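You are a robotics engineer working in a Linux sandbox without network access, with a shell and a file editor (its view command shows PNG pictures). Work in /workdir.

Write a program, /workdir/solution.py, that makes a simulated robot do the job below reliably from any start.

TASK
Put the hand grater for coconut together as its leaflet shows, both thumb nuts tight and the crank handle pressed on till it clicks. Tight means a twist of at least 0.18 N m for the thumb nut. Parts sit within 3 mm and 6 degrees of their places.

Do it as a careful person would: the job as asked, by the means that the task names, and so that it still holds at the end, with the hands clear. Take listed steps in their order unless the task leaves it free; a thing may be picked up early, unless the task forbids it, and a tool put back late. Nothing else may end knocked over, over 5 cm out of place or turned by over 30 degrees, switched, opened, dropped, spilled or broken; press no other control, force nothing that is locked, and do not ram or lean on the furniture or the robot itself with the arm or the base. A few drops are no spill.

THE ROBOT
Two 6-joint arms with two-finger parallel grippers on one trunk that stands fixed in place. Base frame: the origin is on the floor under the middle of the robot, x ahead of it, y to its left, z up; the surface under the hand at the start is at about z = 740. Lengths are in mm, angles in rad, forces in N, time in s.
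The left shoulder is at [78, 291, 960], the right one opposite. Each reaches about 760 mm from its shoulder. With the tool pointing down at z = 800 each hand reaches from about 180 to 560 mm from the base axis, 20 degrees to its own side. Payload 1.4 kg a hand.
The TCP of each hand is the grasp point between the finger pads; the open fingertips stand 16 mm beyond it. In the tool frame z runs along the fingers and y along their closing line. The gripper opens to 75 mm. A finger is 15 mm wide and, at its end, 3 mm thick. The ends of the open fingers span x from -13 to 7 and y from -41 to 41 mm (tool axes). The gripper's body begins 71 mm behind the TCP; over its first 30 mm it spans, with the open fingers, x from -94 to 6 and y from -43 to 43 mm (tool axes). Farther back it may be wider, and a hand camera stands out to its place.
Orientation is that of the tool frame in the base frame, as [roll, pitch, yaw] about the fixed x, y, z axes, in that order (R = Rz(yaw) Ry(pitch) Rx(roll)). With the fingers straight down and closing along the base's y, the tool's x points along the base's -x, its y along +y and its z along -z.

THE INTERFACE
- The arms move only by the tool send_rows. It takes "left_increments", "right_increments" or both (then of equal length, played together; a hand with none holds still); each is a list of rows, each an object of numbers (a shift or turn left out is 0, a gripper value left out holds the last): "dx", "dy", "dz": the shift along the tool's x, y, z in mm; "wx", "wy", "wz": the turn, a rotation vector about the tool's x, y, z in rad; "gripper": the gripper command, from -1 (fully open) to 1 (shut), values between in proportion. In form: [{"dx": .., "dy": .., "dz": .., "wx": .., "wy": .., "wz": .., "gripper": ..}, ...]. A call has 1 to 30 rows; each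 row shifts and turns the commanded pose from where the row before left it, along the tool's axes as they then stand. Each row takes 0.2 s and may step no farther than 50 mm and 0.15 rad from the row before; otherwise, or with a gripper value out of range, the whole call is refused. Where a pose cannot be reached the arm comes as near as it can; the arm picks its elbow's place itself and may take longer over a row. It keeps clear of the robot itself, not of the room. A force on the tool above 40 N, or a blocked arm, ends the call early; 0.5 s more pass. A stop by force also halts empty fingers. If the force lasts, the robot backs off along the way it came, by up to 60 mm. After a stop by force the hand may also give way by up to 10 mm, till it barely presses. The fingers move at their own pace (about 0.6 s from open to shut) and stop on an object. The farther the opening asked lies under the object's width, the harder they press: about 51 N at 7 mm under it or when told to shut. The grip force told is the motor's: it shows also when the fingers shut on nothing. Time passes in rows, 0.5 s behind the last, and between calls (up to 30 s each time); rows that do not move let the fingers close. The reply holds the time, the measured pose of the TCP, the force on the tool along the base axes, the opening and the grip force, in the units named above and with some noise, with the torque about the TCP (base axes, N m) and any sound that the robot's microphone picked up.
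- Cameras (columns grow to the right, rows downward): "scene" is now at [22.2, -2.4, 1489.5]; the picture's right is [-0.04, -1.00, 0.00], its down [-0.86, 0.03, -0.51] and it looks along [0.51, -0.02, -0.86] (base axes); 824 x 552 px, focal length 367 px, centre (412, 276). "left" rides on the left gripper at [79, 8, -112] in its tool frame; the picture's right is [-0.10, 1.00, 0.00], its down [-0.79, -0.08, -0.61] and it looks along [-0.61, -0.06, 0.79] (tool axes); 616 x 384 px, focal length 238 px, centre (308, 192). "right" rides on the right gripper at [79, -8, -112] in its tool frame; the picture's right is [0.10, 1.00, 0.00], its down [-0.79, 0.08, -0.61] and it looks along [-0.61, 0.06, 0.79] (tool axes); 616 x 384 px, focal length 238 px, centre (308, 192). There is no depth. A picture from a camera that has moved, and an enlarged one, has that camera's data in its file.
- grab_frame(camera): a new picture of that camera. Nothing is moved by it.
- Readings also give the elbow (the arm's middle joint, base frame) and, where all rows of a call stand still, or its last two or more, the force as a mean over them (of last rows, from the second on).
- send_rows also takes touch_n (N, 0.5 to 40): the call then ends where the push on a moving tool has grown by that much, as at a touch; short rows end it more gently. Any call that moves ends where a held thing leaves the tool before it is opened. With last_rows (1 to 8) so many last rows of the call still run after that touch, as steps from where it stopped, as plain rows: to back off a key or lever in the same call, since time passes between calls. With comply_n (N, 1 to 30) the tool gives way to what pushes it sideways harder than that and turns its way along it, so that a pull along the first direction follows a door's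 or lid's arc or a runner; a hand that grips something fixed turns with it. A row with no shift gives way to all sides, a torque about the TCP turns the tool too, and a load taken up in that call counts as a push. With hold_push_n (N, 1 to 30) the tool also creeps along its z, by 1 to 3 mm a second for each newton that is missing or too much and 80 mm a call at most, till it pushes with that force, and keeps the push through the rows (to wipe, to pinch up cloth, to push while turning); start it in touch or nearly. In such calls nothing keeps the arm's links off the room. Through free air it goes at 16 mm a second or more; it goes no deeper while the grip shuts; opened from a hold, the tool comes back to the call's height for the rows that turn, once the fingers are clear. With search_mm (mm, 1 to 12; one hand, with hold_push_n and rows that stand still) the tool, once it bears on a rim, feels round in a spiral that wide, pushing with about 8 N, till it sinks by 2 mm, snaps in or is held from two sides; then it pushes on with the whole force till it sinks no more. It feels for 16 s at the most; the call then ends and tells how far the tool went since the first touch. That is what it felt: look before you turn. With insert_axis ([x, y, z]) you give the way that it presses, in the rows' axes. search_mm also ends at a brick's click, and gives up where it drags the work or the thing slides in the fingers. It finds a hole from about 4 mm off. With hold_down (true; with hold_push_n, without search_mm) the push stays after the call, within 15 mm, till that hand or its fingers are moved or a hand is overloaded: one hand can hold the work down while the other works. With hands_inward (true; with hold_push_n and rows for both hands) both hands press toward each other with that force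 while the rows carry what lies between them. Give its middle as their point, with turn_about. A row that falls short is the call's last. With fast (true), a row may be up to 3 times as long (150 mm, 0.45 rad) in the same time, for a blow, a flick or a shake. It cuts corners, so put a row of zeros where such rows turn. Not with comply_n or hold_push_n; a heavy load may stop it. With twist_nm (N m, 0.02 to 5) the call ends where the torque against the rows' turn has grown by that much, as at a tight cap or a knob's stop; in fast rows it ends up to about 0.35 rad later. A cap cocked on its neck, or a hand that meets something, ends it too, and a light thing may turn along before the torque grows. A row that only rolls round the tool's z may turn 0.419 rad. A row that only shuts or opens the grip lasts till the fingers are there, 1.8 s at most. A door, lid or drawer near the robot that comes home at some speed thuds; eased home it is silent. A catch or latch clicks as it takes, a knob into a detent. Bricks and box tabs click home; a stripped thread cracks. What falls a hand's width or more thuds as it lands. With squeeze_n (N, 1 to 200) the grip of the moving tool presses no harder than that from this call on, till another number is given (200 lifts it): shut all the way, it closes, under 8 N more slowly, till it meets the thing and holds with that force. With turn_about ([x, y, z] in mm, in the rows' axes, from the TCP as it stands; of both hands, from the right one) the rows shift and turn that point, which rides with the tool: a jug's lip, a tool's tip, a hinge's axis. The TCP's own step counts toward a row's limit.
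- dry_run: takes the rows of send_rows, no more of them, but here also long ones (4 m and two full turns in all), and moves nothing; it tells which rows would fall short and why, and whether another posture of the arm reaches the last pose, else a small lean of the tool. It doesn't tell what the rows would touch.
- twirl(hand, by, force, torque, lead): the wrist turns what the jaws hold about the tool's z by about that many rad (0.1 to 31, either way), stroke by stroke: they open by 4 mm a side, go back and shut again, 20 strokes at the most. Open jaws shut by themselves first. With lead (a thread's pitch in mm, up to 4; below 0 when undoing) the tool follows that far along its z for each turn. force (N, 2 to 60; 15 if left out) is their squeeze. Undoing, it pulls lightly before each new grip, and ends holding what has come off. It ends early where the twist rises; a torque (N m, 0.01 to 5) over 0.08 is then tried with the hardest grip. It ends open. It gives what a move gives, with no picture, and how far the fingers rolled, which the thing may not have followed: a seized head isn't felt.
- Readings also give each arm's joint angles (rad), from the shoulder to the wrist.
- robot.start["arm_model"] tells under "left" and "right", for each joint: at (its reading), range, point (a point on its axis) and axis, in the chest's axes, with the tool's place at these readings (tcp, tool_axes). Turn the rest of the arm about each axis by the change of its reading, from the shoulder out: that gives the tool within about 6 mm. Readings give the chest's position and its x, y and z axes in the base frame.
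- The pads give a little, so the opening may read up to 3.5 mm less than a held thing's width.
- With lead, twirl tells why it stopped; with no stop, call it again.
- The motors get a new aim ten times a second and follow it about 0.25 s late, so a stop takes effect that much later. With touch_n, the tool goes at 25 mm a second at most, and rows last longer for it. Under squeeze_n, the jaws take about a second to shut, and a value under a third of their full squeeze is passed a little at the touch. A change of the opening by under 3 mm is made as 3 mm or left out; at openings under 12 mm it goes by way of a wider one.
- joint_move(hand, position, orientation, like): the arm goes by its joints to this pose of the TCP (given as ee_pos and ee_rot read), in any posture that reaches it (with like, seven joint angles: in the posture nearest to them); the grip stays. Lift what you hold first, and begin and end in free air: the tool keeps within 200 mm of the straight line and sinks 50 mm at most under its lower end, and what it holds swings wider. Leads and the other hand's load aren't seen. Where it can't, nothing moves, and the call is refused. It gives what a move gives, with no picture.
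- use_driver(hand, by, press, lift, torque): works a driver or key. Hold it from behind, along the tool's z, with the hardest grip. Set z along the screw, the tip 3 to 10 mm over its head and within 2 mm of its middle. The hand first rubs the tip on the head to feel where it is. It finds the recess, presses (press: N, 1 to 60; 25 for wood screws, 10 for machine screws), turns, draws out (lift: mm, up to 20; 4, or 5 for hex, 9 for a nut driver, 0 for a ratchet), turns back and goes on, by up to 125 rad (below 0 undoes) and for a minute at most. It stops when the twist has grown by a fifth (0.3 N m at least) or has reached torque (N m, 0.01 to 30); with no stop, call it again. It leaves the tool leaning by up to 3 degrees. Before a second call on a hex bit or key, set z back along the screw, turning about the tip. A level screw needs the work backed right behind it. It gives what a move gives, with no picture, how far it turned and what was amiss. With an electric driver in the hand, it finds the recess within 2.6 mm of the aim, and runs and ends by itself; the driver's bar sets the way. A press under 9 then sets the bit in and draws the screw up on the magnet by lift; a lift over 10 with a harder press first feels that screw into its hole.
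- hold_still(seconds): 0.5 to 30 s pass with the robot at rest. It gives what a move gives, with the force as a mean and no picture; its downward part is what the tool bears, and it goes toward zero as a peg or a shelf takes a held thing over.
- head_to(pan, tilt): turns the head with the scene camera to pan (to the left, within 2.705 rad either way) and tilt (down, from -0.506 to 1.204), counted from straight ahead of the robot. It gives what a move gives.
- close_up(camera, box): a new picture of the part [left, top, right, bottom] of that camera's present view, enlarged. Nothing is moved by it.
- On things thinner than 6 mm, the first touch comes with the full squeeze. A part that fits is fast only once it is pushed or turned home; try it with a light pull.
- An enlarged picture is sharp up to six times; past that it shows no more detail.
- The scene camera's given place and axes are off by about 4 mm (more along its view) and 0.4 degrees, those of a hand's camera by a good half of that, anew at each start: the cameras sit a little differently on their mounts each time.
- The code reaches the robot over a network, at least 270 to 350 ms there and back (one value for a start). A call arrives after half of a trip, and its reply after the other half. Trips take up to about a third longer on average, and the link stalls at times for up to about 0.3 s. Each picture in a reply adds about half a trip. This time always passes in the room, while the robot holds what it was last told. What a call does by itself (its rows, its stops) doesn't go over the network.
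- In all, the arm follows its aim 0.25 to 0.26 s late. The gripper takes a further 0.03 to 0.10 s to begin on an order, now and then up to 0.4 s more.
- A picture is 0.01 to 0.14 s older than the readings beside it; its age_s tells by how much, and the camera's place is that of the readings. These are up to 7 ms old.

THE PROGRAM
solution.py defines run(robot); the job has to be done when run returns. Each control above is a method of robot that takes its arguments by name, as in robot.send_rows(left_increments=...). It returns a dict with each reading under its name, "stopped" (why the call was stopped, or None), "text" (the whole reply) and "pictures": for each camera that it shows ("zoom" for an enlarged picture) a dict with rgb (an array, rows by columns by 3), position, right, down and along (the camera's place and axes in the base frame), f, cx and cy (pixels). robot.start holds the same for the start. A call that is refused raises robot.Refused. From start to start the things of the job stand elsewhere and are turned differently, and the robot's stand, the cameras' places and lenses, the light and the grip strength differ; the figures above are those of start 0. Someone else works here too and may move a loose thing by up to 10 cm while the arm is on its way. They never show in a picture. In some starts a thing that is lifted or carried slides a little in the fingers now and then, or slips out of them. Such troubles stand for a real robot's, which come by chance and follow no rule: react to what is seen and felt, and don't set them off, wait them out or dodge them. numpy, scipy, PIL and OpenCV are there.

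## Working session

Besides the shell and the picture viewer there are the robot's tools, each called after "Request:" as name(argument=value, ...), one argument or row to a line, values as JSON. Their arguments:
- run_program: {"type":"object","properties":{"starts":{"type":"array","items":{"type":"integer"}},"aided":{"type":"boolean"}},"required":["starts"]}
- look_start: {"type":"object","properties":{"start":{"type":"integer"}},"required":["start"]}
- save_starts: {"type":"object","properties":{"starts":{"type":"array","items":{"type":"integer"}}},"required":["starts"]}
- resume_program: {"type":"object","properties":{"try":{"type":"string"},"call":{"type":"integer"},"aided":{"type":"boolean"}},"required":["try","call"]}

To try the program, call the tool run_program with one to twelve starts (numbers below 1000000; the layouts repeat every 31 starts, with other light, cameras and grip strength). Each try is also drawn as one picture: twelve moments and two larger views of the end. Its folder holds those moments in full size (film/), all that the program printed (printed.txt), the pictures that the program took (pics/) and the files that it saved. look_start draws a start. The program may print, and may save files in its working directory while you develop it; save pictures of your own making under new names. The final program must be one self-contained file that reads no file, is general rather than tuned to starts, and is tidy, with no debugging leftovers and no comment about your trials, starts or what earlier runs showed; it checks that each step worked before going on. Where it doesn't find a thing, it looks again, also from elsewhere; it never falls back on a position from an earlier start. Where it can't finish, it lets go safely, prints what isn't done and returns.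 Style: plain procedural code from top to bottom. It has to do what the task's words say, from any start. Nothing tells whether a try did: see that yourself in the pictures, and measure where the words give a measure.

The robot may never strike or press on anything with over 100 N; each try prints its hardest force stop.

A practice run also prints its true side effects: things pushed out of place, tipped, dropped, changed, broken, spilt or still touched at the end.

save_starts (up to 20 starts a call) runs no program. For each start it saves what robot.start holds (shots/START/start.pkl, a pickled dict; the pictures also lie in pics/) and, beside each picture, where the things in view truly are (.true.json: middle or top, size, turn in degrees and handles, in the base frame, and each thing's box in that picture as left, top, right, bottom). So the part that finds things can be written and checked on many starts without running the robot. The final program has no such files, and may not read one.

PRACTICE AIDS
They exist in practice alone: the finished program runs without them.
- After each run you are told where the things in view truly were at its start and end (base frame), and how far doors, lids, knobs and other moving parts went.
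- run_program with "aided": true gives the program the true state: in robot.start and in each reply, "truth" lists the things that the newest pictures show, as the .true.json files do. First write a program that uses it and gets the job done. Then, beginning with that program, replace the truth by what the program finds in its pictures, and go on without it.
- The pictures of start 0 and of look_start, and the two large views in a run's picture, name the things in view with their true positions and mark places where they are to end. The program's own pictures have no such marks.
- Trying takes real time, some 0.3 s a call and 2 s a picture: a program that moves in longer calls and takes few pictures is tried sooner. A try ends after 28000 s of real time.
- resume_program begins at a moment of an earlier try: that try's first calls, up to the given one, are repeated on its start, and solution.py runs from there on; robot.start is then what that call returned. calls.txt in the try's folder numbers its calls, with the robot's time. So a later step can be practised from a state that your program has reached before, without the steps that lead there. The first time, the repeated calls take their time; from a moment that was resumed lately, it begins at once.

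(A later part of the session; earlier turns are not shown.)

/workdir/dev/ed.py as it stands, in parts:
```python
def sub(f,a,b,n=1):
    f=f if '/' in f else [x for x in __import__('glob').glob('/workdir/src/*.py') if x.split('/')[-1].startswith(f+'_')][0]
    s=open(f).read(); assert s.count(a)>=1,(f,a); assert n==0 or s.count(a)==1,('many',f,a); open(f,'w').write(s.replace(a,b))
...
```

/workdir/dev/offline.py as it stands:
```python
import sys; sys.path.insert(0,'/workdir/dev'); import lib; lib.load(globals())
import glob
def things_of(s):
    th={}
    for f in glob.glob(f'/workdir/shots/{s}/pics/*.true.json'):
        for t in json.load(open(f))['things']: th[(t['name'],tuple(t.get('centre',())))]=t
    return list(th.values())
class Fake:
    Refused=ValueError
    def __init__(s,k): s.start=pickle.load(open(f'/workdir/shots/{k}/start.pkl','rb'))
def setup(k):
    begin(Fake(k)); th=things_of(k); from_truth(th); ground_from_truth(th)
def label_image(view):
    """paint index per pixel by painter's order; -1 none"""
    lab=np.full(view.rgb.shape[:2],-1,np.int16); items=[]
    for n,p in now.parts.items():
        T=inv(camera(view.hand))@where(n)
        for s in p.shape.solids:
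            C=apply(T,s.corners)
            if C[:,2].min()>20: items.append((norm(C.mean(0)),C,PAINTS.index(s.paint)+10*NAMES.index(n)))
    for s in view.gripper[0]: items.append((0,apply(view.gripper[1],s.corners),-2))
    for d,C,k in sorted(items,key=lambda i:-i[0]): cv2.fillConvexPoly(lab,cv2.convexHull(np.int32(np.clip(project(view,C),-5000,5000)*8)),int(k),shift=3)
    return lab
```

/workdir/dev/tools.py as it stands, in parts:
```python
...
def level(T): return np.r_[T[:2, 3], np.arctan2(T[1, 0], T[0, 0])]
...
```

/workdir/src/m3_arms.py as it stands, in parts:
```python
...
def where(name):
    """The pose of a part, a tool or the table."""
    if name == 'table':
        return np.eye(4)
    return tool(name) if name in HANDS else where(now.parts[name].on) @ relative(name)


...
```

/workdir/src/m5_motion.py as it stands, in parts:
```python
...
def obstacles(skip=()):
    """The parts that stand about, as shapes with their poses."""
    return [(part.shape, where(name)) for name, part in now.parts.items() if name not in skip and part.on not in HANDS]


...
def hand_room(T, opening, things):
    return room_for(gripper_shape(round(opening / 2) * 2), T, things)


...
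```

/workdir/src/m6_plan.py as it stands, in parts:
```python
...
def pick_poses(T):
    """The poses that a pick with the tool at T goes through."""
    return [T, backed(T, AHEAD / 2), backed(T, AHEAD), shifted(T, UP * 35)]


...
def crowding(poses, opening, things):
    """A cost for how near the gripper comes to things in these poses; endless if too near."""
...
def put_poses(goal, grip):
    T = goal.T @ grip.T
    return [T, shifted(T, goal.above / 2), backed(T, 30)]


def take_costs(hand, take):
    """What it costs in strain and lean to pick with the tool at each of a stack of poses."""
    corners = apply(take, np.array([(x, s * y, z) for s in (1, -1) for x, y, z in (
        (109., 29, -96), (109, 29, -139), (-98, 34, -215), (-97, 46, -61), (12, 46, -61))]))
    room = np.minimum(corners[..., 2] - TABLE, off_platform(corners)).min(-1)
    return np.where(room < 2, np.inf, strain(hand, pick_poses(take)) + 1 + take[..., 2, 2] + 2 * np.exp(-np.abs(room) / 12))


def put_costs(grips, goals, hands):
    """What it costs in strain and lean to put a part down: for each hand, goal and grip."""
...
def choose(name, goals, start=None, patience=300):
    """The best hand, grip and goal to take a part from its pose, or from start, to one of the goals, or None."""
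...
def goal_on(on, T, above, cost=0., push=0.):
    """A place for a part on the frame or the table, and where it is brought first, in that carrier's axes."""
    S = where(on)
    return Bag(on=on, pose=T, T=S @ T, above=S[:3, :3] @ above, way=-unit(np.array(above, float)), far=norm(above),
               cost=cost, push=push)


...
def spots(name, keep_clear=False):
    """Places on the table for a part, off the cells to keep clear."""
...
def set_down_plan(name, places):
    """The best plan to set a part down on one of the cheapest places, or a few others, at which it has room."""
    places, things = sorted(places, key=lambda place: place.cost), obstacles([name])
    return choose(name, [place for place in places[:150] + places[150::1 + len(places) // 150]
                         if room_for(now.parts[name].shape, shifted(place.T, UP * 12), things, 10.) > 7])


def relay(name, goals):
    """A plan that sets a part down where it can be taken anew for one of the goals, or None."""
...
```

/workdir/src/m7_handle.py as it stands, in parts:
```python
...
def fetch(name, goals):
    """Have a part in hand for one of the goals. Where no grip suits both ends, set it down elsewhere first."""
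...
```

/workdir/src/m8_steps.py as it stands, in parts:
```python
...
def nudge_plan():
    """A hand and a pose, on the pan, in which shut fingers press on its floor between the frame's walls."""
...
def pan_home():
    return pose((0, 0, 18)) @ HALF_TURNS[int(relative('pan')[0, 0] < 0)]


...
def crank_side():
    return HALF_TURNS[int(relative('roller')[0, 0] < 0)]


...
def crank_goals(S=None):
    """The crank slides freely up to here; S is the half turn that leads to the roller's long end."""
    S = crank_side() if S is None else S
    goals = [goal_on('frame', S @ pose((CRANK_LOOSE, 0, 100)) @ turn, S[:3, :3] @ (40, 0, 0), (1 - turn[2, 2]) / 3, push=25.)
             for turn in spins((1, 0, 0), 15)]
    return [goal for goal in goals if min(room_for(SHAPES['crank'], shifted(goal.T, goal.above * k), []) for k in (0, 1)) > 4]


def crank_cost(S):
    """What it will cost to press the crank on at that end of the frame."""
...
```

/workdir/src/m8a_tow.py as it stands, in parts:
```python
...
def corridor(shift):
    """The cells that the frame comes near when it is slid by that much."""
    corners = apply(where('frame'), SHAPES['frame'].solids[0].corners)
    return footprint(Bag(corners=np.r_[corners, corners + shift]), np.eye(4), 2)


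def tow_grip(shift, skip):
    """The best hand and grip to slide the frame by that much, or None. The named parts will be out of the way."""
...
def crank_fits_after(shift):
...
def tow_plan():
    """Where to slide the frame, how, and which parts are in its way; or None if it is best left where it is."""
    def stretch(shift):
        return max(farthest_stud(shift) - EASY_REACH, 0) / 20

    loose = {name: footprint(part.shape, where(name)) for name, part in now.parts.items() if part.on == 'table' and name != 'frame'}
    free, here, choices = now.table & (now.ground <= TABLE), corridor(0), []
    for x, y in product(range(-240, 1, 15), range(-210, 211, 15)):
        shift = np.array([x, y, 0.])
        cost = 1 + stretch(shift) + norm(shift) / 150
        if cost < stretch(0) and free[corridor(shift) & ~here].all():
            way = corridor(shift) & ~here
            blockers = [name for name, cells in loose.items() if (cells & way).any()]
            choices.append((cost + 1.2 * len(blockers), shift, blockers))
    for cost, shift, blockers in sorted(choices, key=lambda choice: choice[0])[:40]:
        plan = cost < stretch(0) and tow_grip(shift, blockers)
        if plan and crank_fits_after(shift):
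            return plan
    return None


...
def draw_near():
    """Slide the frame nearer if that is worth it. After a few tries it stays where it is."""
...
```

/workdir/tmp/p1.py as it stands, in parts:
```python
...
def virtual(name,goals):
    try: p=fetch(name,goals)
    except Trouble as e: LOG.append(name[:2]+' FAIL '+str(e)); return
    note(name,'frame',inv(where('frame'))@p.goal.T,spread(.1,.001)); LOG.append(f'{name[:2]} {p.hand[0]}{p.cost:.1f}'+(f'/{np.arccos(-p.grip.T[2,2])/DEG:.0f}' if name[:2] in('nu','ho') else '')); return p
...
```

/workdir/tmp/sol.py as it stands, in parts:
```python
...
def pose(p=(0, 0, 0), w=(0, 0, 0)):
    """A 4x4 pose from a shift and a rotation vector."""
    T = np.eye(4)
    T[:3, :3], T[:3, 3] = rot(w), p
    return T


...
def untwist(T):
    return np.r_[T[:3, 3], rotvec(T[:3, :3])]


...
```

```bash
cd /workdir && cat src/m8_steps.py; cat tmp/p1.py
```

```text
# ---------------------------------------------------------------- the catch pan

def pan_goals():
    """The gripper is too wide for the walls, so the pan is set down short, if need be with its far end raised."""
    goals = [goal_on('frame', S @ pose((0, -72, 22.5), (pitch * DEG, 0, 0)) @ pose((0, 72 - short, 0)) @ turn,
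                     S[:3, :3] @ (0, -45, 120), pitch / 25 + short / 100)
             for S in HALF_TURNS for turn in HALF_TURNS for short in (30, 36, 44, 53) for pitch in (0, 8, 15)]
    others = obstacles(['pan', 'frame'])
    return [goal for goal in goals if room_for(SHAPES['pan'], goal.T, others) > 3]


def nudge_plan():
    """A hand and a pose, on the pan, in which shut fingers press on its floor between the frame's walls."""
    things, best = obstacles(['pan']), None
    ends = [where('pan'), where('frame') @ pan_home()]
    for y in (0, 15, -15, 30, -30):
        for tip in grips_at((0, y, 0), (1, 0, 0), 0, 0, tilts=range(-45, 46, 5), beyond=16, cost=abs(y) / 60):
            tip.T = shifted(tip.T, UP * (3 - apply(tip.T, gripper_shape(0).corners)[:, 2].min()))
            for hand in HANDS:
                cost = tip.cost + strain(hand, [S @ T for S in ends for T in (tip.T, backed(tip.T, 50))])
                if cost < (best.cost if best else np.inf):
                    cost += sum(crowding([shifted(S @ tip.T, UP * 8), backed(S @ tip.T, 50)], 0, things + [(SHAPES['pan'], S)])
                                for S in ends)
                    if cost < (best.cost if best else np.inf):
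                        best = Bag(hand=hand, T=tip.T, cost=cost)
    return best


def pan_home():
    return pose((0, 0, 18)) @ HALF_TURNS[int(relative('pan')[0, 0] < 0)]


def note_pan(shift, mm, ridge):
    """Note the pan anew, shifted on the frame: with one end on the ridge at that side (1 or -1), or flat (0)."""
    T = inv(where('frame')) @ shifted(where('pan'), shift)
    y = ridge * max(ridge * T[1, 3], 2.5) if ridge else np.clip(T[1, 3], -2, 2)
    tilt = 4.5 / (132 - min(abs(y), 60)) * ridge
    T = pose((T[0, 3], y, 18 + 65 * abs(tilt)), (tilt, 0, 0)) @ pose(w=(0, 0, np.arctan2(T[1, 0], T[0, 0])))
    note('pan', 'frame', T, spread((min(mm, 2.5), mm if ridge else 1.5, .2), (.003, .003, .025)))


def pan_ridge():
    """The side at which the pan is seen to lie on a ridge, or 0."""
    lean = relative('pan')[1, 2]
    return -np.sign(lean) * (abs(lean) > .55 * DEG)


def nudge_pan(force=3.5):
    """Press on the pan's floor, draw the pan off the ridge and up to the other one, then to the middle."""
    plan, home = nudge_plan(), goal_on('frame', pan_home(), UP)
    if not plan:
        raise Trouble('no hand reaches into the pan')
    hand = plan.hand
    say('nudge', hand, plan.cost, untwist(plan.T))
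    park(other(hand))

    def tip():
        return where('frame') @ shifted(home.pose, miss('pan', home)[0]) @ plan.T

    def way_home():
        return where('frame')[:3, :3] @ (miss('pan', home)[0] * (-1, -1, 0))

    approach(hand, backed(tip(), 50), 0)
    must_see(hand, 'pan', 'frame')
    ease_in_air(hand, shifted(tip(), UP * 8), step=15.)
    must_see(hand, 'pan', 'frame')
    ease(hand, tip(), -UP * force, step=5.)
    look(hand, 'pan', 'frame')
    turned, friction = tool(hand)[:3, :3].T, 2.
    for _ in range(12):
        way, ridge, before = way_home(), pan_ridge(), tool(hand)[:3, 3]
        say('pan', rel('pan'), 'friction', friction, 'tip', (inv(where('pan')) @ tool(hand))[:3, 3])
        if norm(way) < 1. and not ridge:
            break
        last = ridge and norm(way) < 22
        step = way - where('frame')[:3, 1] * ridge * 9 if last else way * min(1, 25 / norm(way), 1 - 8 * abs(ridge) / norm(way))
        ease(hand, axes(*turned, before + step), unit(step) * friction - UP * force, step=5.)
        moved = (tool(hand)[:3, 3] - before) * (1, 1, 0)
        note_pan(moved, 1 + .3 * norm(moved), 0 if last else ridge)
        look(hand, 'pan', 'frame')
        if not last:
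            friction = np.clip(friction + np.clip(.25 * (step - way + way_home()) @ unit(step), -.6, .6), 0, 4)
    here = axes(*turned, tool(hand)[:3, 3])
    ease(hand, here, shake=.7)
    slide(hand, shifted(here, UP * 20), step=8.)
    note_pan(0, 1.5, pan_ridge())
    must_see(hand, 'pan', 'frame')
    say('pan', rel('pan'))
    slide(hand, backed(tip(), 50))


def pan_is_home():
    off, turned = miss('pan', goal_on('frame', pan_home(), UP))
    return norm(off[:2]) < 2.2 and abs(turned[2]) < 4 * DEG and not pan_ridge()


def fit_pan(_):
    if now.parts['pan'].on != 'frame':
        plan = fetch('pan', pan_goals)
        put_in(plan.hand, plan.goal, 1.2, 1., near=2.5)
        let_go(plan.hand, 'frame')
        note_pan(0, 2.5, np.sign(relative('pan')[1, 3]))
        must_see(plan.hand, 'pan', 'frame')
    nudge_pan()
    if not pan_is_home():
        raise Trouble('the pan is not in the middle')


# ---------------------------------------------------------------- blocks, roller, hopper and pusher

def seat(name, goals, deg=1., near=1.2):
    """Put a part in from above, let it go and see that it stays there."""
    plan = fetch(name, goals)
    put_in(plan.hand, plan.goal, .8, deg, near=near)
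    let_go(plan.hand, 'frame')
    must_see(plan.hand, name, 'frame')
    off, turned = miss(name, plan.goal)
    say('seated', name, off, turned / DEG)
    if abs(off[2]) > near + 1:
        raise Trouble(f'the {name} is not down in its place')
    note(name, 'frame', inv(where('frame')) @ where(plan.goal.on) @ plan.goal.pose, spread(.7, .01))


def free_sides(kind):
    """The ends of the frame that still lack a block, or a nut, as half turns."""
    taken = [np.sign(relative(n)[0, 3]) for n, part in now.parts.items() if kind_of(n) == kind and part.on == 'frame']
    return [S for S in HALF_TURNS if np.sign(S[0, 0]) not in taken]


def block_goals():
    return [goal_on('frame', S @ pose((60, 0, 82)) @ turn, UP * 68) for S in free_sides('block') for turn in HALF_TURNS]


def roller_goals():
    """The long end goes to a side at which the crank can be pressed on."""
    goals = []
    for S in HALF_TURNS:
        cost = min(crank_cost(S), 20)
        goals += [goal_on('frame', S @ pose((0, 0, 100)) @ turn, UP * 62, cost) for turn in spins((1, 0, 0), 15)]
    return [goal for goal in goals if goal.cost < min(g.cost for g in goals) + 3]


def hopper_goals():
    return [goal_on('frame', S @ pose((0, 0, 128)), UP * 40) for S in HALF_TURNS]


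def pusher_goals():
    return [goal_on('hopper', S @ pose((0, 0, 5.5)), UP * 64) for S in HALF_TURNS]


# ---------------------------------------------------------------- the thumb nuts

NUT_LOOSE, NUT_TIGHT, PITCH = 137., 130.4, 1.


def nut_goals():
    return [goal_on('frame', S @ pose((60, 55, NUT_LOOSE)) @ turn, UP * 30) for S in free_sides('nut') for turn in spins(UP, 15)]


def stroke_plan(stud, things):
    """The hand, the grip and the arc of angles with which a nut at the pose stud is turned fastest, or None."""
    best, angles = None, np.arange(0, 720, 5)
    turns = stud @ np.array(spins(UP, 5))
    for tilt in range(-70, 31, 10):
        grip = grips_at((0, 0, 22.5), (0, 1, 0), 26.8, 42, tilts=[tilt], beyond=7)[0]
        T, clear = turns @ grip.T, {}
        for hand in HANDS:
            good = strain(hand, [T, shifted(T, UP * 8), backed(T, 25)]) < .95
            if best and good.sum() * 5 <= best.worth:
                continue
            for k in np.flatnonzero(good):
                if k not in clear:
                    clear[k] = hand_room(T[k], grip.opening, things) > 3
                good[k] = clear[k]
            run = 0
            for angle, fine in zip(angles, np.tile(good, 2)):
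                run = run + 5 if fine else 0
                worth = min(run - 5, 150) * (1 - abs(tilt) / 250)
                if worth > (best.worth if best else 15):
                    best = Bag(hand=hand, grip=grip, first=angle, last=angle - min(run - 5, 150), worth=worth)
    return best


def tighten(name):
    """Turn a nut down its stud stroke by stroke, till it is seen to be seated and withstands a firm twist."""
    place = relative(name)[:3, 3]
    place = np.array([60 * np.sign(place[0]), 55 * np.sign(place[0]), np.clip(place[2], NUT_TIGHT, NUT_LOOSE)])
    note(name, 'frame', pose(place), spread((.5, .5, 1.5), .005))
    plan = stroke_plan(where('frame') @ pose((*place[:2], NUT_TIGHT)), obstacles([name]))
    if not plan:
        raise Trouble(f'no hand can turn the {name}')
    say('STROKES', plan.hand, plan.first, plan.last, untwist(plan.grip.T))
    hand = plan.hand

    def at(angle):
        return where('frame') @ pose(relative(name)[:3, 3], UP * angle * DEG) @ plan.grip.T

    def arc(start, end, step, push=None):
        count = int(abs(end - start) / step) + 2
        return [now.order[hand]] + [order_for(hand, at(angle), push) for angle in np.linspace(start, end, count)[1:29]]

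    park(other(hand))
    approach(hand, backed(at(plan.first), 25), plan.grip.opening)
    must_see(hand, name, 'frame')
    turned, unseen, resisted, stuck = 0., np.inf, False, 0
    while turned < 12 * 360 and stuck < 5:
        if unseen > 280 or resisted:
            ease_in_air(hand, at(plan.first), step=12.)
            doubt_more('frame', flat_spread(where('frame'), 1.5, .015))
            must_see(hand, name, 'frame')
            unseen = 0
        final = resisted and relative(name)[2, 3] < NUT_TIGHT + 3
        if final:
            resisted = play(hand, arc(plan.first, max(plan.last, plan.first - 55), 2.), 0, 'torque', twist_nm=.4, squeeze_n=35)
        else:
            stroke = arc(plan.first, plan.last, 8., -UP * 1.5 * (relative(name)[2, 3] > NUT_LOOSE - 1.5))
            resisted = play(hand, stroke, 0, 'torque', twist_nm=.25, squeeze_n=20)
        if abs(opening_of(hand) - plan.grip.width) > 4:
            raise Trouble(f'the fingers did not close well on the {name}')
        R = where('frame')[:3, :3].T @ tool(hand)[:3, :3] @ plan.grip.T[:3, :3].T
        by = (plan.first - np.arctan2(R[1, 0], R[0, 0]) / DEG + 30) % 360 - 30
        if resisted: say('stroke', round(turned), round(by), final, resisted, rel(name)[2], now.reply[hand + '_torque'])
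        if final and resisted:
            set_grip(hand, plan.grip.opening)
            return slide(hand, backed(tool(hand), 25), step=10.)
        turned, unseen, stuck = turned + by, unseen + by, stuck + 1 if by < 10 else 0
        now.parts[name].pose[2, 3] -= min(PITCH * by / 360, relative(name)[2, 3] - NUT_TIGHT)
        doubt_more(name, spread((0, 0, by / 150), 0))
        play(hand, arc(plan.first - by, plan.first, 8.), plan.grip.opening)
    raise Trouble(f'the {name} does not get tight')


def fit_nut(name):
    if now.parts[name].on != 'frame':
        plan = fetch(name, nut_goals)
        put_in(plan.hand, plan.goal, .8, 1.5, pushes=(1, 2, 3), near=2.5)
        let_go(plan.hand, 'frame')
    tighten(name)


# ---------------------------------------------------------------- the crank

CRANK_LOOSE, CRANK_HOME = 88., 86.5


def crank_side():
    return HALF_TURNS[int(relative('roller')[0, 0] < 0)]


def crank_zone(S):
    return footprint(Bag(corners=box(70, 175, -75, 75, 0, 1).corners), where('frame') @ S)


def pusher_in_way(S):
    return (crank_zone(S) & footprint(SHAPES['pusher'], where('pusher'))).any()


def crank_goals(S=None):
    """The crank slides freely up to here; S is the half turn that leads to the roller's long end."""
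    S = crank_side() if S is None else S
    goals = [goal_on('frame', S @ pose((CRANK_LOOSE, 0, 100)) @ turn, S[:3, :3] @ (40, 0, 0), (1 - turn[2, 2]) / 3, push=25.)
             for turn in spins((1, 0, 0), 15)]
    return [goal for goal in goals if min(room_for(SHAPES['crank'], shifted(goal.T, goal.above * k), []) for k in (0, 1)) > 4]


def crank_cost(S):
    """What it will cost to press the crank on at that end of the frame."""
    goals, grips = crank_goals(S), GRIPS['crank']
    things = [(SHAPES['frame'], where('frame')), (SHAPES['hopper'], where('frame') @ pose((0, 0, 128)))]
    costs = put_costs(grips, goals, HANDS).min(0)
    for k, g in zip(*np.unravel_index(np.argsort(costs, axis=None)[:40], costs.shape)):
        cost = costs[k, g] + crowding(put_poses(goals[k], grips[g]), grips[g].width + 10, things)
        if cost < np.inf:
            return cost + (0 if choose('crank', goals) else 1) + pusher_in_way(S)
    return np.inf


def press_home(hand, goal):
    """Press the held crank on in short pushes, each firmer than the last, till it clicks."""
    now.heard = ''
    for force in (22, 23.5, 25, 27, 29):
        rest, firm, peak = [order_for(hand, aim(hand, goal), toward(goal) * f) for f in (2, 16, force)]
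        rise = paced([now.order[hand], firm], 20.) + [firm] + paced([firm, peak], 20.) + [peak] * 2
        play(hand, rise + paced([peak, rest], 30.), ends_by='blocked')
        say('pressed', force, now.heard)
        if 'snap' in now.heard or 'click' in now.heard:
            return
        doubt_more('frame', flat_spread(where('frame'), 3, .01))
        doubt_more('crank', grip_spread(relative('crank'), 1, .02))
        must_see(hand, 'crank', 'frame')
    raise Trouble('the crank does not click')


def fit_crank(_):
    if pusher_in_way(crank_side()):
        move_aside('pusher', crank_zone(crank_side()))
    plan = fetch('crank', crank_goals)
    put_in(plan.hand, plan.goal, 1., 1., pushes=(3, 6), near=2.5)
    press_home(plan.hand, plan.goal)
    doubt_more('frame', flat_spread(where('frame'), 2, .01))
    look(plan.hand, 'crank', 'frame')
    now.heard = ''
    let_go(plan.hand, 'frame')
    note('crank', 'frame', crank_side() @ pose((CRANK_HOME, 0, 100)), spread(1.5, (.2, .02, .02)))
    if 'thud' in now.heard:
        must_see(plan.hand, 'crank')
exec(open('/workdir/dev/offline.py').read())
def say(*a): pass
LOG=[]
def move(name,plan): note(name,'table',plan.goal.T,spread(.1,.001)); LOG.append(f'({name[:3]} {plan.hand[0]}{plan.cost:.0f})')
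def tow(hand,grip,shift,force):
    a=farthest_stud(0); now.parts['frame'].pose=shifted(now.parts['frame'].pose,shift); LOG.append(f'TOW {hand[0]}{np.arccos(-grip.T[2,2])/DEG:.0f} {shift[0]:.0f},{shift[1]:.0f} {a:.0f}>{farthest_stud(0):.0f}')
def pick(hand,name,grip): pass
def virtual(name,goals):
    try: p=fetch(name,goals)
    except Trouble as e: LOG.append(name[:2]+' FAIL '+str(e)); return
    note(name,'frame',inv(where('frame'))@p.goal.T,spread(.1,.001)); LOG.append(f'{name[:2]} {p.hand[0]}{p.cost:.1f}'+(f'/{np.arccos(-p.grip.T[2,2])/DEG:.0f}' if name[:2] in('nu','ho') else '')); return p
def seat(name,goals,*a): virtual(name,goals)
for k in map(int,sys.argv[1].split(',')):
    t0=time.time(); LOG.clear()
    if len(sys.argv)>2:
        exec(open('/workdir/dev/sv.py').read()); say=lambda *a:0
        r=SV(k); restore(r,f'tmp/ck{1000+k}.pkl'); views=pickle.load(open(f'tmp/views{k}.pkl','rb'))
        for v in views: v.joints=joints(inv(ARM_BASE[v.hand])@v.read)
        now.failed=[]
        if missing(): continue
        map_table(views)
    else: setup(k)
    try:
        virtual('pan',pan_goals); p=nudge_plan(); LOG.append('nudge '+(f'{p.hand[0]}{p.cost:.1f}' if p else 'FAIL')); note('pan','frame',pan_home(),spread(.1,.001))
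        for n,step in STEPS[2:]:
            if 'nut' in n:
                if virtual(n,nut_goals):
                    p=stroke_plan(where('frame')@pose((*relative(n)[:2,3],NUT_TIGHT)),obstacles([n])); LOG.append(f'[{p.hand[0]}{np.arccos(-p.grip.T[2,2])/DEG:.0f}/{p.first-p.last}]' if p else '[FAIL]')
            elif n=='crank':
                if pusher_in_way(crank_side()): move_aside('pusher', crank_zone(crank_side()))
                virtual(n,crank_goals)
            else: step(n)
    except Trouble as e: LOG.append('FAIL '+str(e))
    print(f'{k:2d}',*LOG,'%.0fs'%(time.time()-t0),flush=True)
```

```bash
cd /workdir && cat > tmp/e1.py <<'EOF'
import sys; sys.path.insert(0,'dev')
from ed import *
sub('m8a','''    for cost, shift, blockers in sorted(choices, key=lambda choice: choice[0])[:40]:
        plan = cost < stretch(0) and tow_grip(shift, blockers)
        if plan and crank_fits_after(shift):
            return plan
    return None
''','''    choices, tries = sorted((choice for choice in choices if choice[0] < stretch(0)), key=lambda choice: choice[0]), 0
    while choices and tries < 40:
        (_, shift, blockers), tries = choices.pop(0), tries + 1
        plan = tow_grip(shift, blockers)
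        if plan and crank_fits_after(shift):
            stuck = {name for name in blockers if not set_down_plan(name, spots(name, corridor(shift)))}
            if not stuck:
                return plan
            choices = [choice for choice in choices if not stuck & set(choice[2])]
    return None
''')
sub('m8_','''def nudge_plan():
    """A hand and a pose, on the pan, in which shut fingers press on its floor between the frame's walls."""
    things, best = obstacles(['pan']), None
    ends = [where('pan'), where('frame') @ pan_home()]
''','''def nudge_plan(ends):
    """A hand and a pose, on the pan, in which shut fingers press on its floor while the pan has these poses."""
    things, best = obstacles(['pan']), None
''')
sub('m8_',"plan, home = nudge_plan(), goal_on(","plan, home = nudge_plan([where('pan'), where('frame') @ pan_home()]), goal_on(")
sub('m8_','''    if now.parts['pan'].on != 'frame':
        plan = fetch('pan', pan_goals)''','''    if now.parts['pan'].on == 'table' and not nudge_plan([where('frame') @ pose((0, 0, 18))]):
        draw_near()
    if now.parts['pan'].on != 'frame':
        plan = fetch('pan', pan_goals)''')
EOF
cat dev/ed.py; python tmp/e1.py && sed -i "s/virtual('pan',pan_goals); p=nudge_plan();/(nudge_plan([where('frame') @ pose((0, 0, 18))]) or draw_near()); virtual('pan',pan_goals); p=nudge_plan([where('pan'), where('frame') @ pan_home()]);/" tmp/p1.py && (python tmp/p1.py 7,11,2 & python tmp/p1.py 7,2,3,12 sv; wait)
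```

```text
def sub(f,a,b,n=1):
    f=f if '/' in f else [x for x in __import__('glob').glob('/workdir/src/*.py') if x.split('/')[-1].startswith(f+'_')][0]
    s=open(f).read(); assert s.count(a)>=1,(f,a); assert n==0 or s.count(a)==1,('many',f,a); open(f,'w').write(s.replace(a,b))
def between(f,a,b,new):
    f=f if '/' in f else [x for x in __import__('glob').glob('/workdir/src/*.py') if x.split('/')[-1].startswith(f+'_')][0]
    s=open(f).read(); i=s.index(a); j=s.index(b,i) if b else len(s); open(f,'w').write(s[:i]+new+s[j:])Traceback (most recent call last):
  File "/workdir/tmp/e1.py", line 19, in <module>
    sub('m8_','''def nudge_plan():
    ~~~^^^^^^^^^^^^^^^^^^^^^^^^^^^
        """A hand and a pose, on the pan, in which shut fingers press on its floor between the frame's walls."""
        ^^^^^^^^^^^^^^^^^^^^^^^^^^^^^^^^^^^^^^^^^^^^^^^^^^^^^^^^^^^^^^^^^^^^^^^^^^^^^^^^^^^^^^^^^^^^^^^^^^^^^^^^
    ...<4 lines>...
        things, best = obstacles(['pan']), None
        ^^^^^^^^^^^^^^^^^^^^^^^^^^^^^^^^^^^^^^^
    ''')
    ^^^^
  File "/workdir/dev/ed.py", line 2, in sub
    f=f if '/' in f else [x for x in __import__('glob').glob('/workdir/src/*.py') if x.split('/')[-1].startswith(f+'_')][0]
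                         ~~~~~~~~~~~~~~~~~~~~~~~~~~~~~~~~~~~~~~~~~~~~~~~~~~~~~~~~~~~~~~~~~~~~~~~~~~~~~~~~~~~~~~~~~~~~~~~^^^
IndexError: list index out of range
```

```bash
cd /workdir && python - <<'EOF'
s=open('tmp/e1.py').read()
i=s.index("sub('m8a'"); j=s.index("sub('m8_'")
s=s[:i]+s[j:].replace("'m8_'","'m8'")
exec(s)
EOF
sed -i "s/virtual('pan',pan_goals); p=nudge_plan();/(nudge_plan([where('frame') @ pose((0, 0, 18))]) or draw_near()); virtual('pan',pan_goals); p=nudge_plan([where('pan'), where('frame') @ pan_home()]);/" tmp/p1.py && (python tmp/p1.py 7,11,2 & python tmp/p1.py 7,2,3,12 sv; wait)
```

```text
 7 (blo l1) (rol l2) (hop r4) TOW r50 -150,15 678>530 (pan r2) TOW r40 -45,30 530>478 pa r1.2 nudge l0.4 bl l0.3 bl l0.5 ro r2.6 ho r1.8/40 nu l0.7/0 [l30/150] nu l1.8/30 [l10/150] cr r2.5 pu r3.0 8s
11 pa l1.1 nudge l0.7 bl l0.9 bl r1.6 ro l2.7 (cra r2) TOW l60 -150,-45 622>470 ho l1.0/20 nu r1.0/0 [r10/130] nu r0.8/15 [l30/150] cr FAIL no grip takes the crank to its place pu r1.5 17s
 2 pa l1.6 nudge l1.3 bl l0.7 (rol l1) TOW r40 -75,0 590>521 bl l3.1 ro l1.5 ho l1.5/30 nu r0.8/15 [r30/150] nu r3.3/45 [l40/65] cr l1.4 pu r1.7 4sTraceback (most recent call last):
  File "/workdir/tmp/p1.py", line 24, in <module>
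    (nudge_plan([where('frame') @ pose((0, 0, 18))]) or draw_near()); virtual('pan',pan_goals); p=nudge_plan([where('pan'), where('frame') @ pan_home()]); LOG.append('nudge '+(f'{p.hand[0]}{p.cost:.1f}' if p else 'FAIL')); note('pan','frame',pan_home(),spread(.1,.001))
                                                                      ~~~~~~~^^^^^^^^^^^^^^^^^
  File "/workdir/tmp/p1.py", line 9, in virtual
    try: p=fetch(name,goals)
           ~~~~~^^^^^^^^^^^^
  File "/workdir/src/m7_handle.py", line 132, in fetch
    move(name, plan)
    ~~~~^^^^^^^^^^^^
  File "/workdir/src/m7_handle.py", line 93, in move
    pick(plan.hand, name, plan.grip)
    ~~~~^^^^^^^^^^^^^^^^^^^^^^^^^^^^
  File "/workdir/src/m7_handle.py", line 38, in pick
    reach_for(hand, name, grip)
    ~~~~~~~~~^^^^^^^^^^^^^^^^^^
  File "/workdir/src/m7_handle.py", line 21, in reach_for
    park(other(hand))
    ~~~~^^^^^^^^^^^^^
  File "/workdir/src/m7_handle.py", line 11, in park
    travel(hand, goal)
    ~~~~~~^^^^^^^^^^^^
  File "/workdir/src/m5_motion.py", line 187, in travel
    now.way_back.pop(hand, None)
    ^^^^^^^^^^^^
AttributeError: 'types.SimpleNamespace' object has no attribute 'way_back'
```

```bash
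cd /workdir && cat dev/offline.py dev/sv.py | head -80; cat > tmp/p2.py <<'EOF'
import sys
sys.argv=['x','11']
exec(open('/workdir/tmp/p1.py').read().replace("virtual(n,crank_goals)","break"))
print(level(where('frame')) if 'level' in globals() else where('frame'))
for n in now.parts: print(n, now.parts[n].on, where(n)[:3,3].round())
g=crank_goals(); print(len(g), crank_cost(crank_side()), crank_side()[0,0], where('frame')[:3,0])
grips=GRIPS['crank']; c=put_costs(grips,g,HANDS); print(np.isfinite(c).sum((1,2)))
things=obstacles(['crank'])
for idx in np.argsort(c,axis=None)[:20]:
    h,k,gi=np.unravel_index(idx,c.shape)
    print(h,k,gi,round(c[h,k,gi],2),crowding(put_poses(g[k],grips[gi]),grips[gi].width+10,things), untwist(g[k].pose).round(2))
print(len(spots('crank')))
EOF
python tmp/p2.py
```

```text
import sys; sys.path.insert(0,'/workdir/dev'); import lib; lib.load(globals())
import glob
def things_of(s):
    th={}
    for f in glob.glob(f'/workdir/shots/{s}/pics/*.true.json'):
        for t in json.load(open(f))['things']: th[(t['name'],tuple(t.get('centre',())))]=t
    return list(th.values())
class Fake:
    Refused=ValueError
    def __init__(s,k): s.start=pickle.load(open(f'/workdir/shots/{k}/start.pkl','rb'))
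def setup(k):
    begin(Fake(k)); th=things_of(k); from_truth(th); ground_from_truth(th)
def label_image(view):
    """paint index per pixel by painter's order; -1 none"""
    lab=np.full(view.rgb.shape[:2],-1,np.int16); items=[]
    for n,p in now.parts.items():
        T=inv(camera(view.hand))@where(n)
        for s in p.shape.solids:
            C=apply(T,s.corners)
            if C[:,2].min()>20: items.append((norm(C.mean(0)),C,PAINTS.index(s.paint)+10*NAMES.index(n)))
    for s in view.gripper[0]: items.append((0,apply(view.gripper[1],s.corners),-2))
    for d,C,k in sorted(items,key=lambda i:-i[0]): cv2.fillConvexPoly(lab,cv2.convexHull(np.int32(np.clip(project(view,C),-5000,5000)*8)),int(k),shift=3)
    return lab
"""offline survey data: SV(k) -> robot replaying run 031"""
exec(open('/workdir/dev/offline.py').read())
STARTS=[0,2,3,4,5,7,8,10,12,13,16,18]
def dec(p): return {**p,'rgb':cv2.imdecode(p['rgb'],1)[...,::-1].copy()}
class SV:
    Refused=ValueError
    def __init__(s,k):
        s.start,s.data=pickle.load(open(f'/workdir/runs/031_start{k}/survey.pkl','rb')); s.n=0
        L=pickle.load(open(f'/workdir/runs/031_start{k}/log.pkl','rb'))
        for e,m in zip(s.data,[a['reply'] for a,b in zip(L,L[1:]) if b['name']=='grab_frame']): e['moved']=m
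        s.things=list({(t['name'],tuple(t.get('centre',()))):t for th in [s.start['truth']]+[e['reply'].get('truth') or [] for e in s.data] for t in th}.values())
        s.true=truth_poses(s.things)
    def go(s,hand,i):
        s.e=next(e for e in s.data if e['hand']==hand and e['view']==i); r=s.e['moved']
        now.reply,now.read=r,{h:read_pose(r,h) for h in HANDS}; s.mosaic=None
    def grab_frame(s,camera): s.n+=1; return {**s.e['reply'],'pictures':{camera:dec(s.e['wide'])}}
    def close_up(s,camera,box):
        s.n+=1
        if s.mosaic is None: t=[dec(p)['rgb'] for p in s.e['tiles']]; s.mosaic=np.vstack([np.hstack(t[:2]),np.hstack(t[2:])])
        w=s.e['wide']; k=616/(box[2]-box[0]); rgb=cv2.resize(s.mosaic[2*box[1]:2*box[3],2*box[0]:2*box[2]],(616,round((box[3]-box[1])*k)),interpolation=cv2.INTER_CUBIC if k>2 else cv2.INTER_AREA)
        return {**s.e['reply'],'pictures':{'zoom':dict(rgb=rgb,f=w['f']*k,cx=(w['cx']-box[0])*k,cy=(w['cy']-box[1])*k)}}
11 pa l1.1 nudge l0.7 bl l0.9 bl r1.6 ro l2.7 (cra r2) TOW l60 -150,-45 622>470 ho l1.0/20 nu r1.0/0 [r10/130] nu r0.8/15 [l30/150] 4s
[405.    12.    -1.61]
frame table [405.  12. 740.]
pan frame [405.  12. 758.]
block 1 frame [407.  72. 822.]
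block 2 frame [403. -48. 822.]
roller frame [405.  12. 840.]
hopper frame [405.  12. 868.]
pusher table [ 608. -140.  740.]
crank table [ 409. -204.  753.]
nut 1 frame [458. -50. 877.]
nut 2 frame [352.  74. 877.]
24 1.3379588105390798 1.0 [-0.03 -1.    0.  ]
[ 66 111]
1 20 14 0.27 0.47956366957519037 [ 88.     0.   100.    -1.05   0.     0.  ]
1 19 13 0.3 0.14940678267442178 [ 88.     0.   100.    -1.31   0.     0.  ]
1 20 13 0.31 0.15183898532636514 [ 88.     0.   100.    -1.05   0.     0.  ]
1 21 15 0.31 inf [ 88.     0.   100.    -0.79   0.     0.  ]
1 21 14 0.31 inf [ 88.     0.   100.    -0.79   0.     0.  ]
1 19 14 0.32 0.6906217739684156 [ 88.     0.   100.    -1.31   0.     0.  ]
1 20 15 0.32 inf [ 88.     0.   100.    -1.05   0.     0.  ]
1 19 12 0.38 0.06379052674826867 [ 88.     0.   100.    -1.31   0.     0.  ]
1 22 15 0.4 inf [ 88.     0.   100.    -0.52   0.     0.  ]
1 18 13 0.4 0.4829374073065176 [ 88.     0.   100.    -1.57  -0.    -0.  ]
1 21 16 0.4 inf [ 88.     0.   100.    -0.79   0.     0.  ]
1 21 13 0.4 inf [ 88.     0.   100.    -0.79   0.     0.  ]
1 18 12 0.4 0.08102047806549793 [ 88.     0.   100.    -1.57  -0.    -0.  ]
1 22 16 0.43 inf [ 88.     0.   100.    -0.52   0.     0.  ]
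1 20 12 0.44 0.342522431101251 [ 88.     0.   100.    -1.05   0.     0.  ]
1 22 14 0.45 inf [ 88.     0.   100.    -0.52   0.     0.  ]
1 6 44 0.46 0.35776883078145316 [ 88.     0.   100.     1.57   0.     0.  ]
1 19 15 0.48 inf [ 88.     0.   100.    -1.31   0.     0.  ]
0 21 13 0.48 inf [ 88.     0.   100.    -0.79   0.     0.  ]
1 20 16 0.48 inf [ 88.     0.   100.    -1.05   0.     0.  ]
5609
```

```bash
cd /workdir && cat >> tmp/p2.py <<'EOF'
print(where('crank').round(2))
take=where('crank')@np.array([x.T for x in grips])
for h in HANDS:
    tc=take_costs(h,take)
    for i in np.flatnonzero(np.isfinite(tc)):
        print(h,i,grips[i].fits,round(tc[i],2),round(crowding(pick_poses(take[i])[:3],grips[i].opening,things+[(SHAPES['crank'],where('crank'))]),2), [round(hand_room(T,grips[i].opening,things),1) for T in pick_poses(take[i])[:3]])
print(choose('crank',g)); print(relay('crank',g))
EOF
python tmp/p2.py | tail -70
```

```text
11 pa l1.1 nudge l0.7 bl l0.9 bl r1.6 ro l2.7 (cra r2) TOW l60 -150,-45 622>470 ho l1.0/20 nu r1.0/0 [r10/130] nu r0.8/15 [l30/150] 4s
[405.    12.    -1.61]
frame table [405.  12. 740.]
pan frame [405.  12. 758.]
block 1 frame [407.  72. 822.]
block 2 frame [403. -48. 822.]
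roller frame [405.  12. 840.]
hopper frame [405.  12. 868.]
pusher table [ 608. -140.  740.]
crank table [ 409. -204.  753.]
nut 1 frame [458. -50. 877.]
nut 2 frame [352.  74. 877.]
24 1.3379588105390798 1.0 [-0.03 -1.    0.  ]
[ 66 111]
1 20 14 0.27 0.47956366957519037 [ 88.     0.   100.    -1.05   0.     0.  ]
1 19 13 0.3 0.14940678267442178 [ 88.     0.   100.    -1.31   0.     0.  ]
1 20 13 0.31 0.15183898532636514 [ 88.     0.   100.    -1.05   0.     0.  ]
1 21 15 0.31 inf [ 88.     0.   100.    -0.79   0.     0.  ]
1 21 14 0.31 inf [ 88.     0.   100.    -0.79   0.     0.  ]
1 19 14 0.32 0.6906217739684156 [ 88.     0.   100.    -1.31   0.     0.  ]
1 20 15 0.32 inf [ 88.     0.   100.    -1.05   0.     0.  ]
1 19 12 0.38 0.06379052674826867 [ 88.     0.   100.    -1.31   0.     0.  ]
1 22 15 0.4 inf [ 88.     0.   100.    -0.52   0.     0.  ]
1 18 13 0.4 0.4829374073065176 [ 88.     0.   100.    -1.57  -0.    -0.  ]
1 21 16 0.4 inf [ 88.     0.   100.    -0.79   0.     0.  ]
1 21 13 0.4 inf [ 88.     0.   100.    -0.79   0.     0.  ]
1 18 12 0.4 0.08102047806549793 [ 88.     0.   100.    -1.57  -0.    -0.  ]
1 22 16 0.43 inf [ 88.     0.   100.    -0.52   0.     0.  ]
1 20 12 0.44 0.342522431101251 [ 88.     0.   100.    -1.05   0.     0.  ]
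1 22 14 0.45 inf [ 88.     0.   100.    -0.52   0.     0.  ]
1 6 44 0.46 0.35776883078145316 [ 88.     0.   100.     1.57   0.     0.  ]
1 19 15 0.48 inf [ 88.     0.   100.    -1.31   0.     0.  ]
0 21 13 0.48 inf [ 88.     0.   100.    -0.79   0.     0.  ]
1 20 16 0.48 inf [ 88.     0.   100.    -1.05   0.     0.  ]
5609
[[   0.94   -0.01    0.34  408.72]
 [   0.34    0.03   -0.94 -204.1 ]
 [   0.      1.      0.03  753.09]
 [   0.      0.      0.      1.  ]]
left 32 True 0.94 inf [np.float64(-7.9), np.float64(-7.7), np.float64(-10.9)]
left 33 True 0.55 inf [np.float64(-8.2), np.float64(-7.4), np.float64(-11.6)]
right 32 True 1.48 inf [np.float64(-7.9), np.float64(-7.7), np.float64(-10.9)]
right 33 True 0.41 inf [np.float64(-8.2), np.float64(-7.4), np.float64(-11.6)]
right 34 True 0.15 inf [np.float64(-13.2), np.float64(-13.2), np.float64(-13.8)]
right 35 True 0.05 inf [np.float64(-16.6), np.float64(-13.4), np.float64(0.4)]
right 36 True 0.02 inf [np.float64(-1.2), np.float64(3.2), 25.0]
right 37 True 0.03 inf [np.float64(2.4), np.float64(21.3), 25.0]
right 38 True 0.1 inf [np.float64(-28.6), np.float64(-14.2), np.float64(6.5)]
right 39 True 0.34 inf [np.float64(-54.1), np.float64(-34.2), np.float64(-14.4)]
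right 40 True 1.34 inf [np.float64(-73.2), np.float64(-55.5), np.float64(-37.8)]
right 41 True 0.86 inf [np.float64(-51.1), np.float64(-33.3), np.float64(-15.6)]
right 42 True 0.28 inf [np.float64(-25.1), np.float64(-5.2), np.float64(14.7)]
right 43 True 0.1 inf [np.float64(-0.2), np.float64(15.4), 25.0]
right 44 True 0.03 inf [np.float64(-7.4), np.float64(0.4), np.float64(16.6)]
right 45 True 0.02 inf [np.float64(-12.4), np.float64(-6.5), np.float64(1.3)]
right 46 True 0.05 inf [np.float64(-5.5), np.float64(-7.2), np.float64(-9.3)]
right 47 True 0.16 inf [np.float64(-27.0), np.float64(-27.0), np.float64(-14.5)]
right 48 True 0.57 inf [np.float64(-33.9), np.float64(-33.9), np.float64(-30.5)]
right 57 False 1.46 inf [np.float64(-0.3), np.float64(3.8), np.float64(10.7)]
right 58 False 0.18 inf [np.float64(-0.3), np.float64(1.3), np.float64(7.6)]
right 59 False 0.05 inf [np.float64(-0.3), np.float64(0.4), np.float64(6.2)]
right 60 False 0.07 inf [np.float64(-0.2), np.float64(0.4), np.float64(6.4)]
None
None
```

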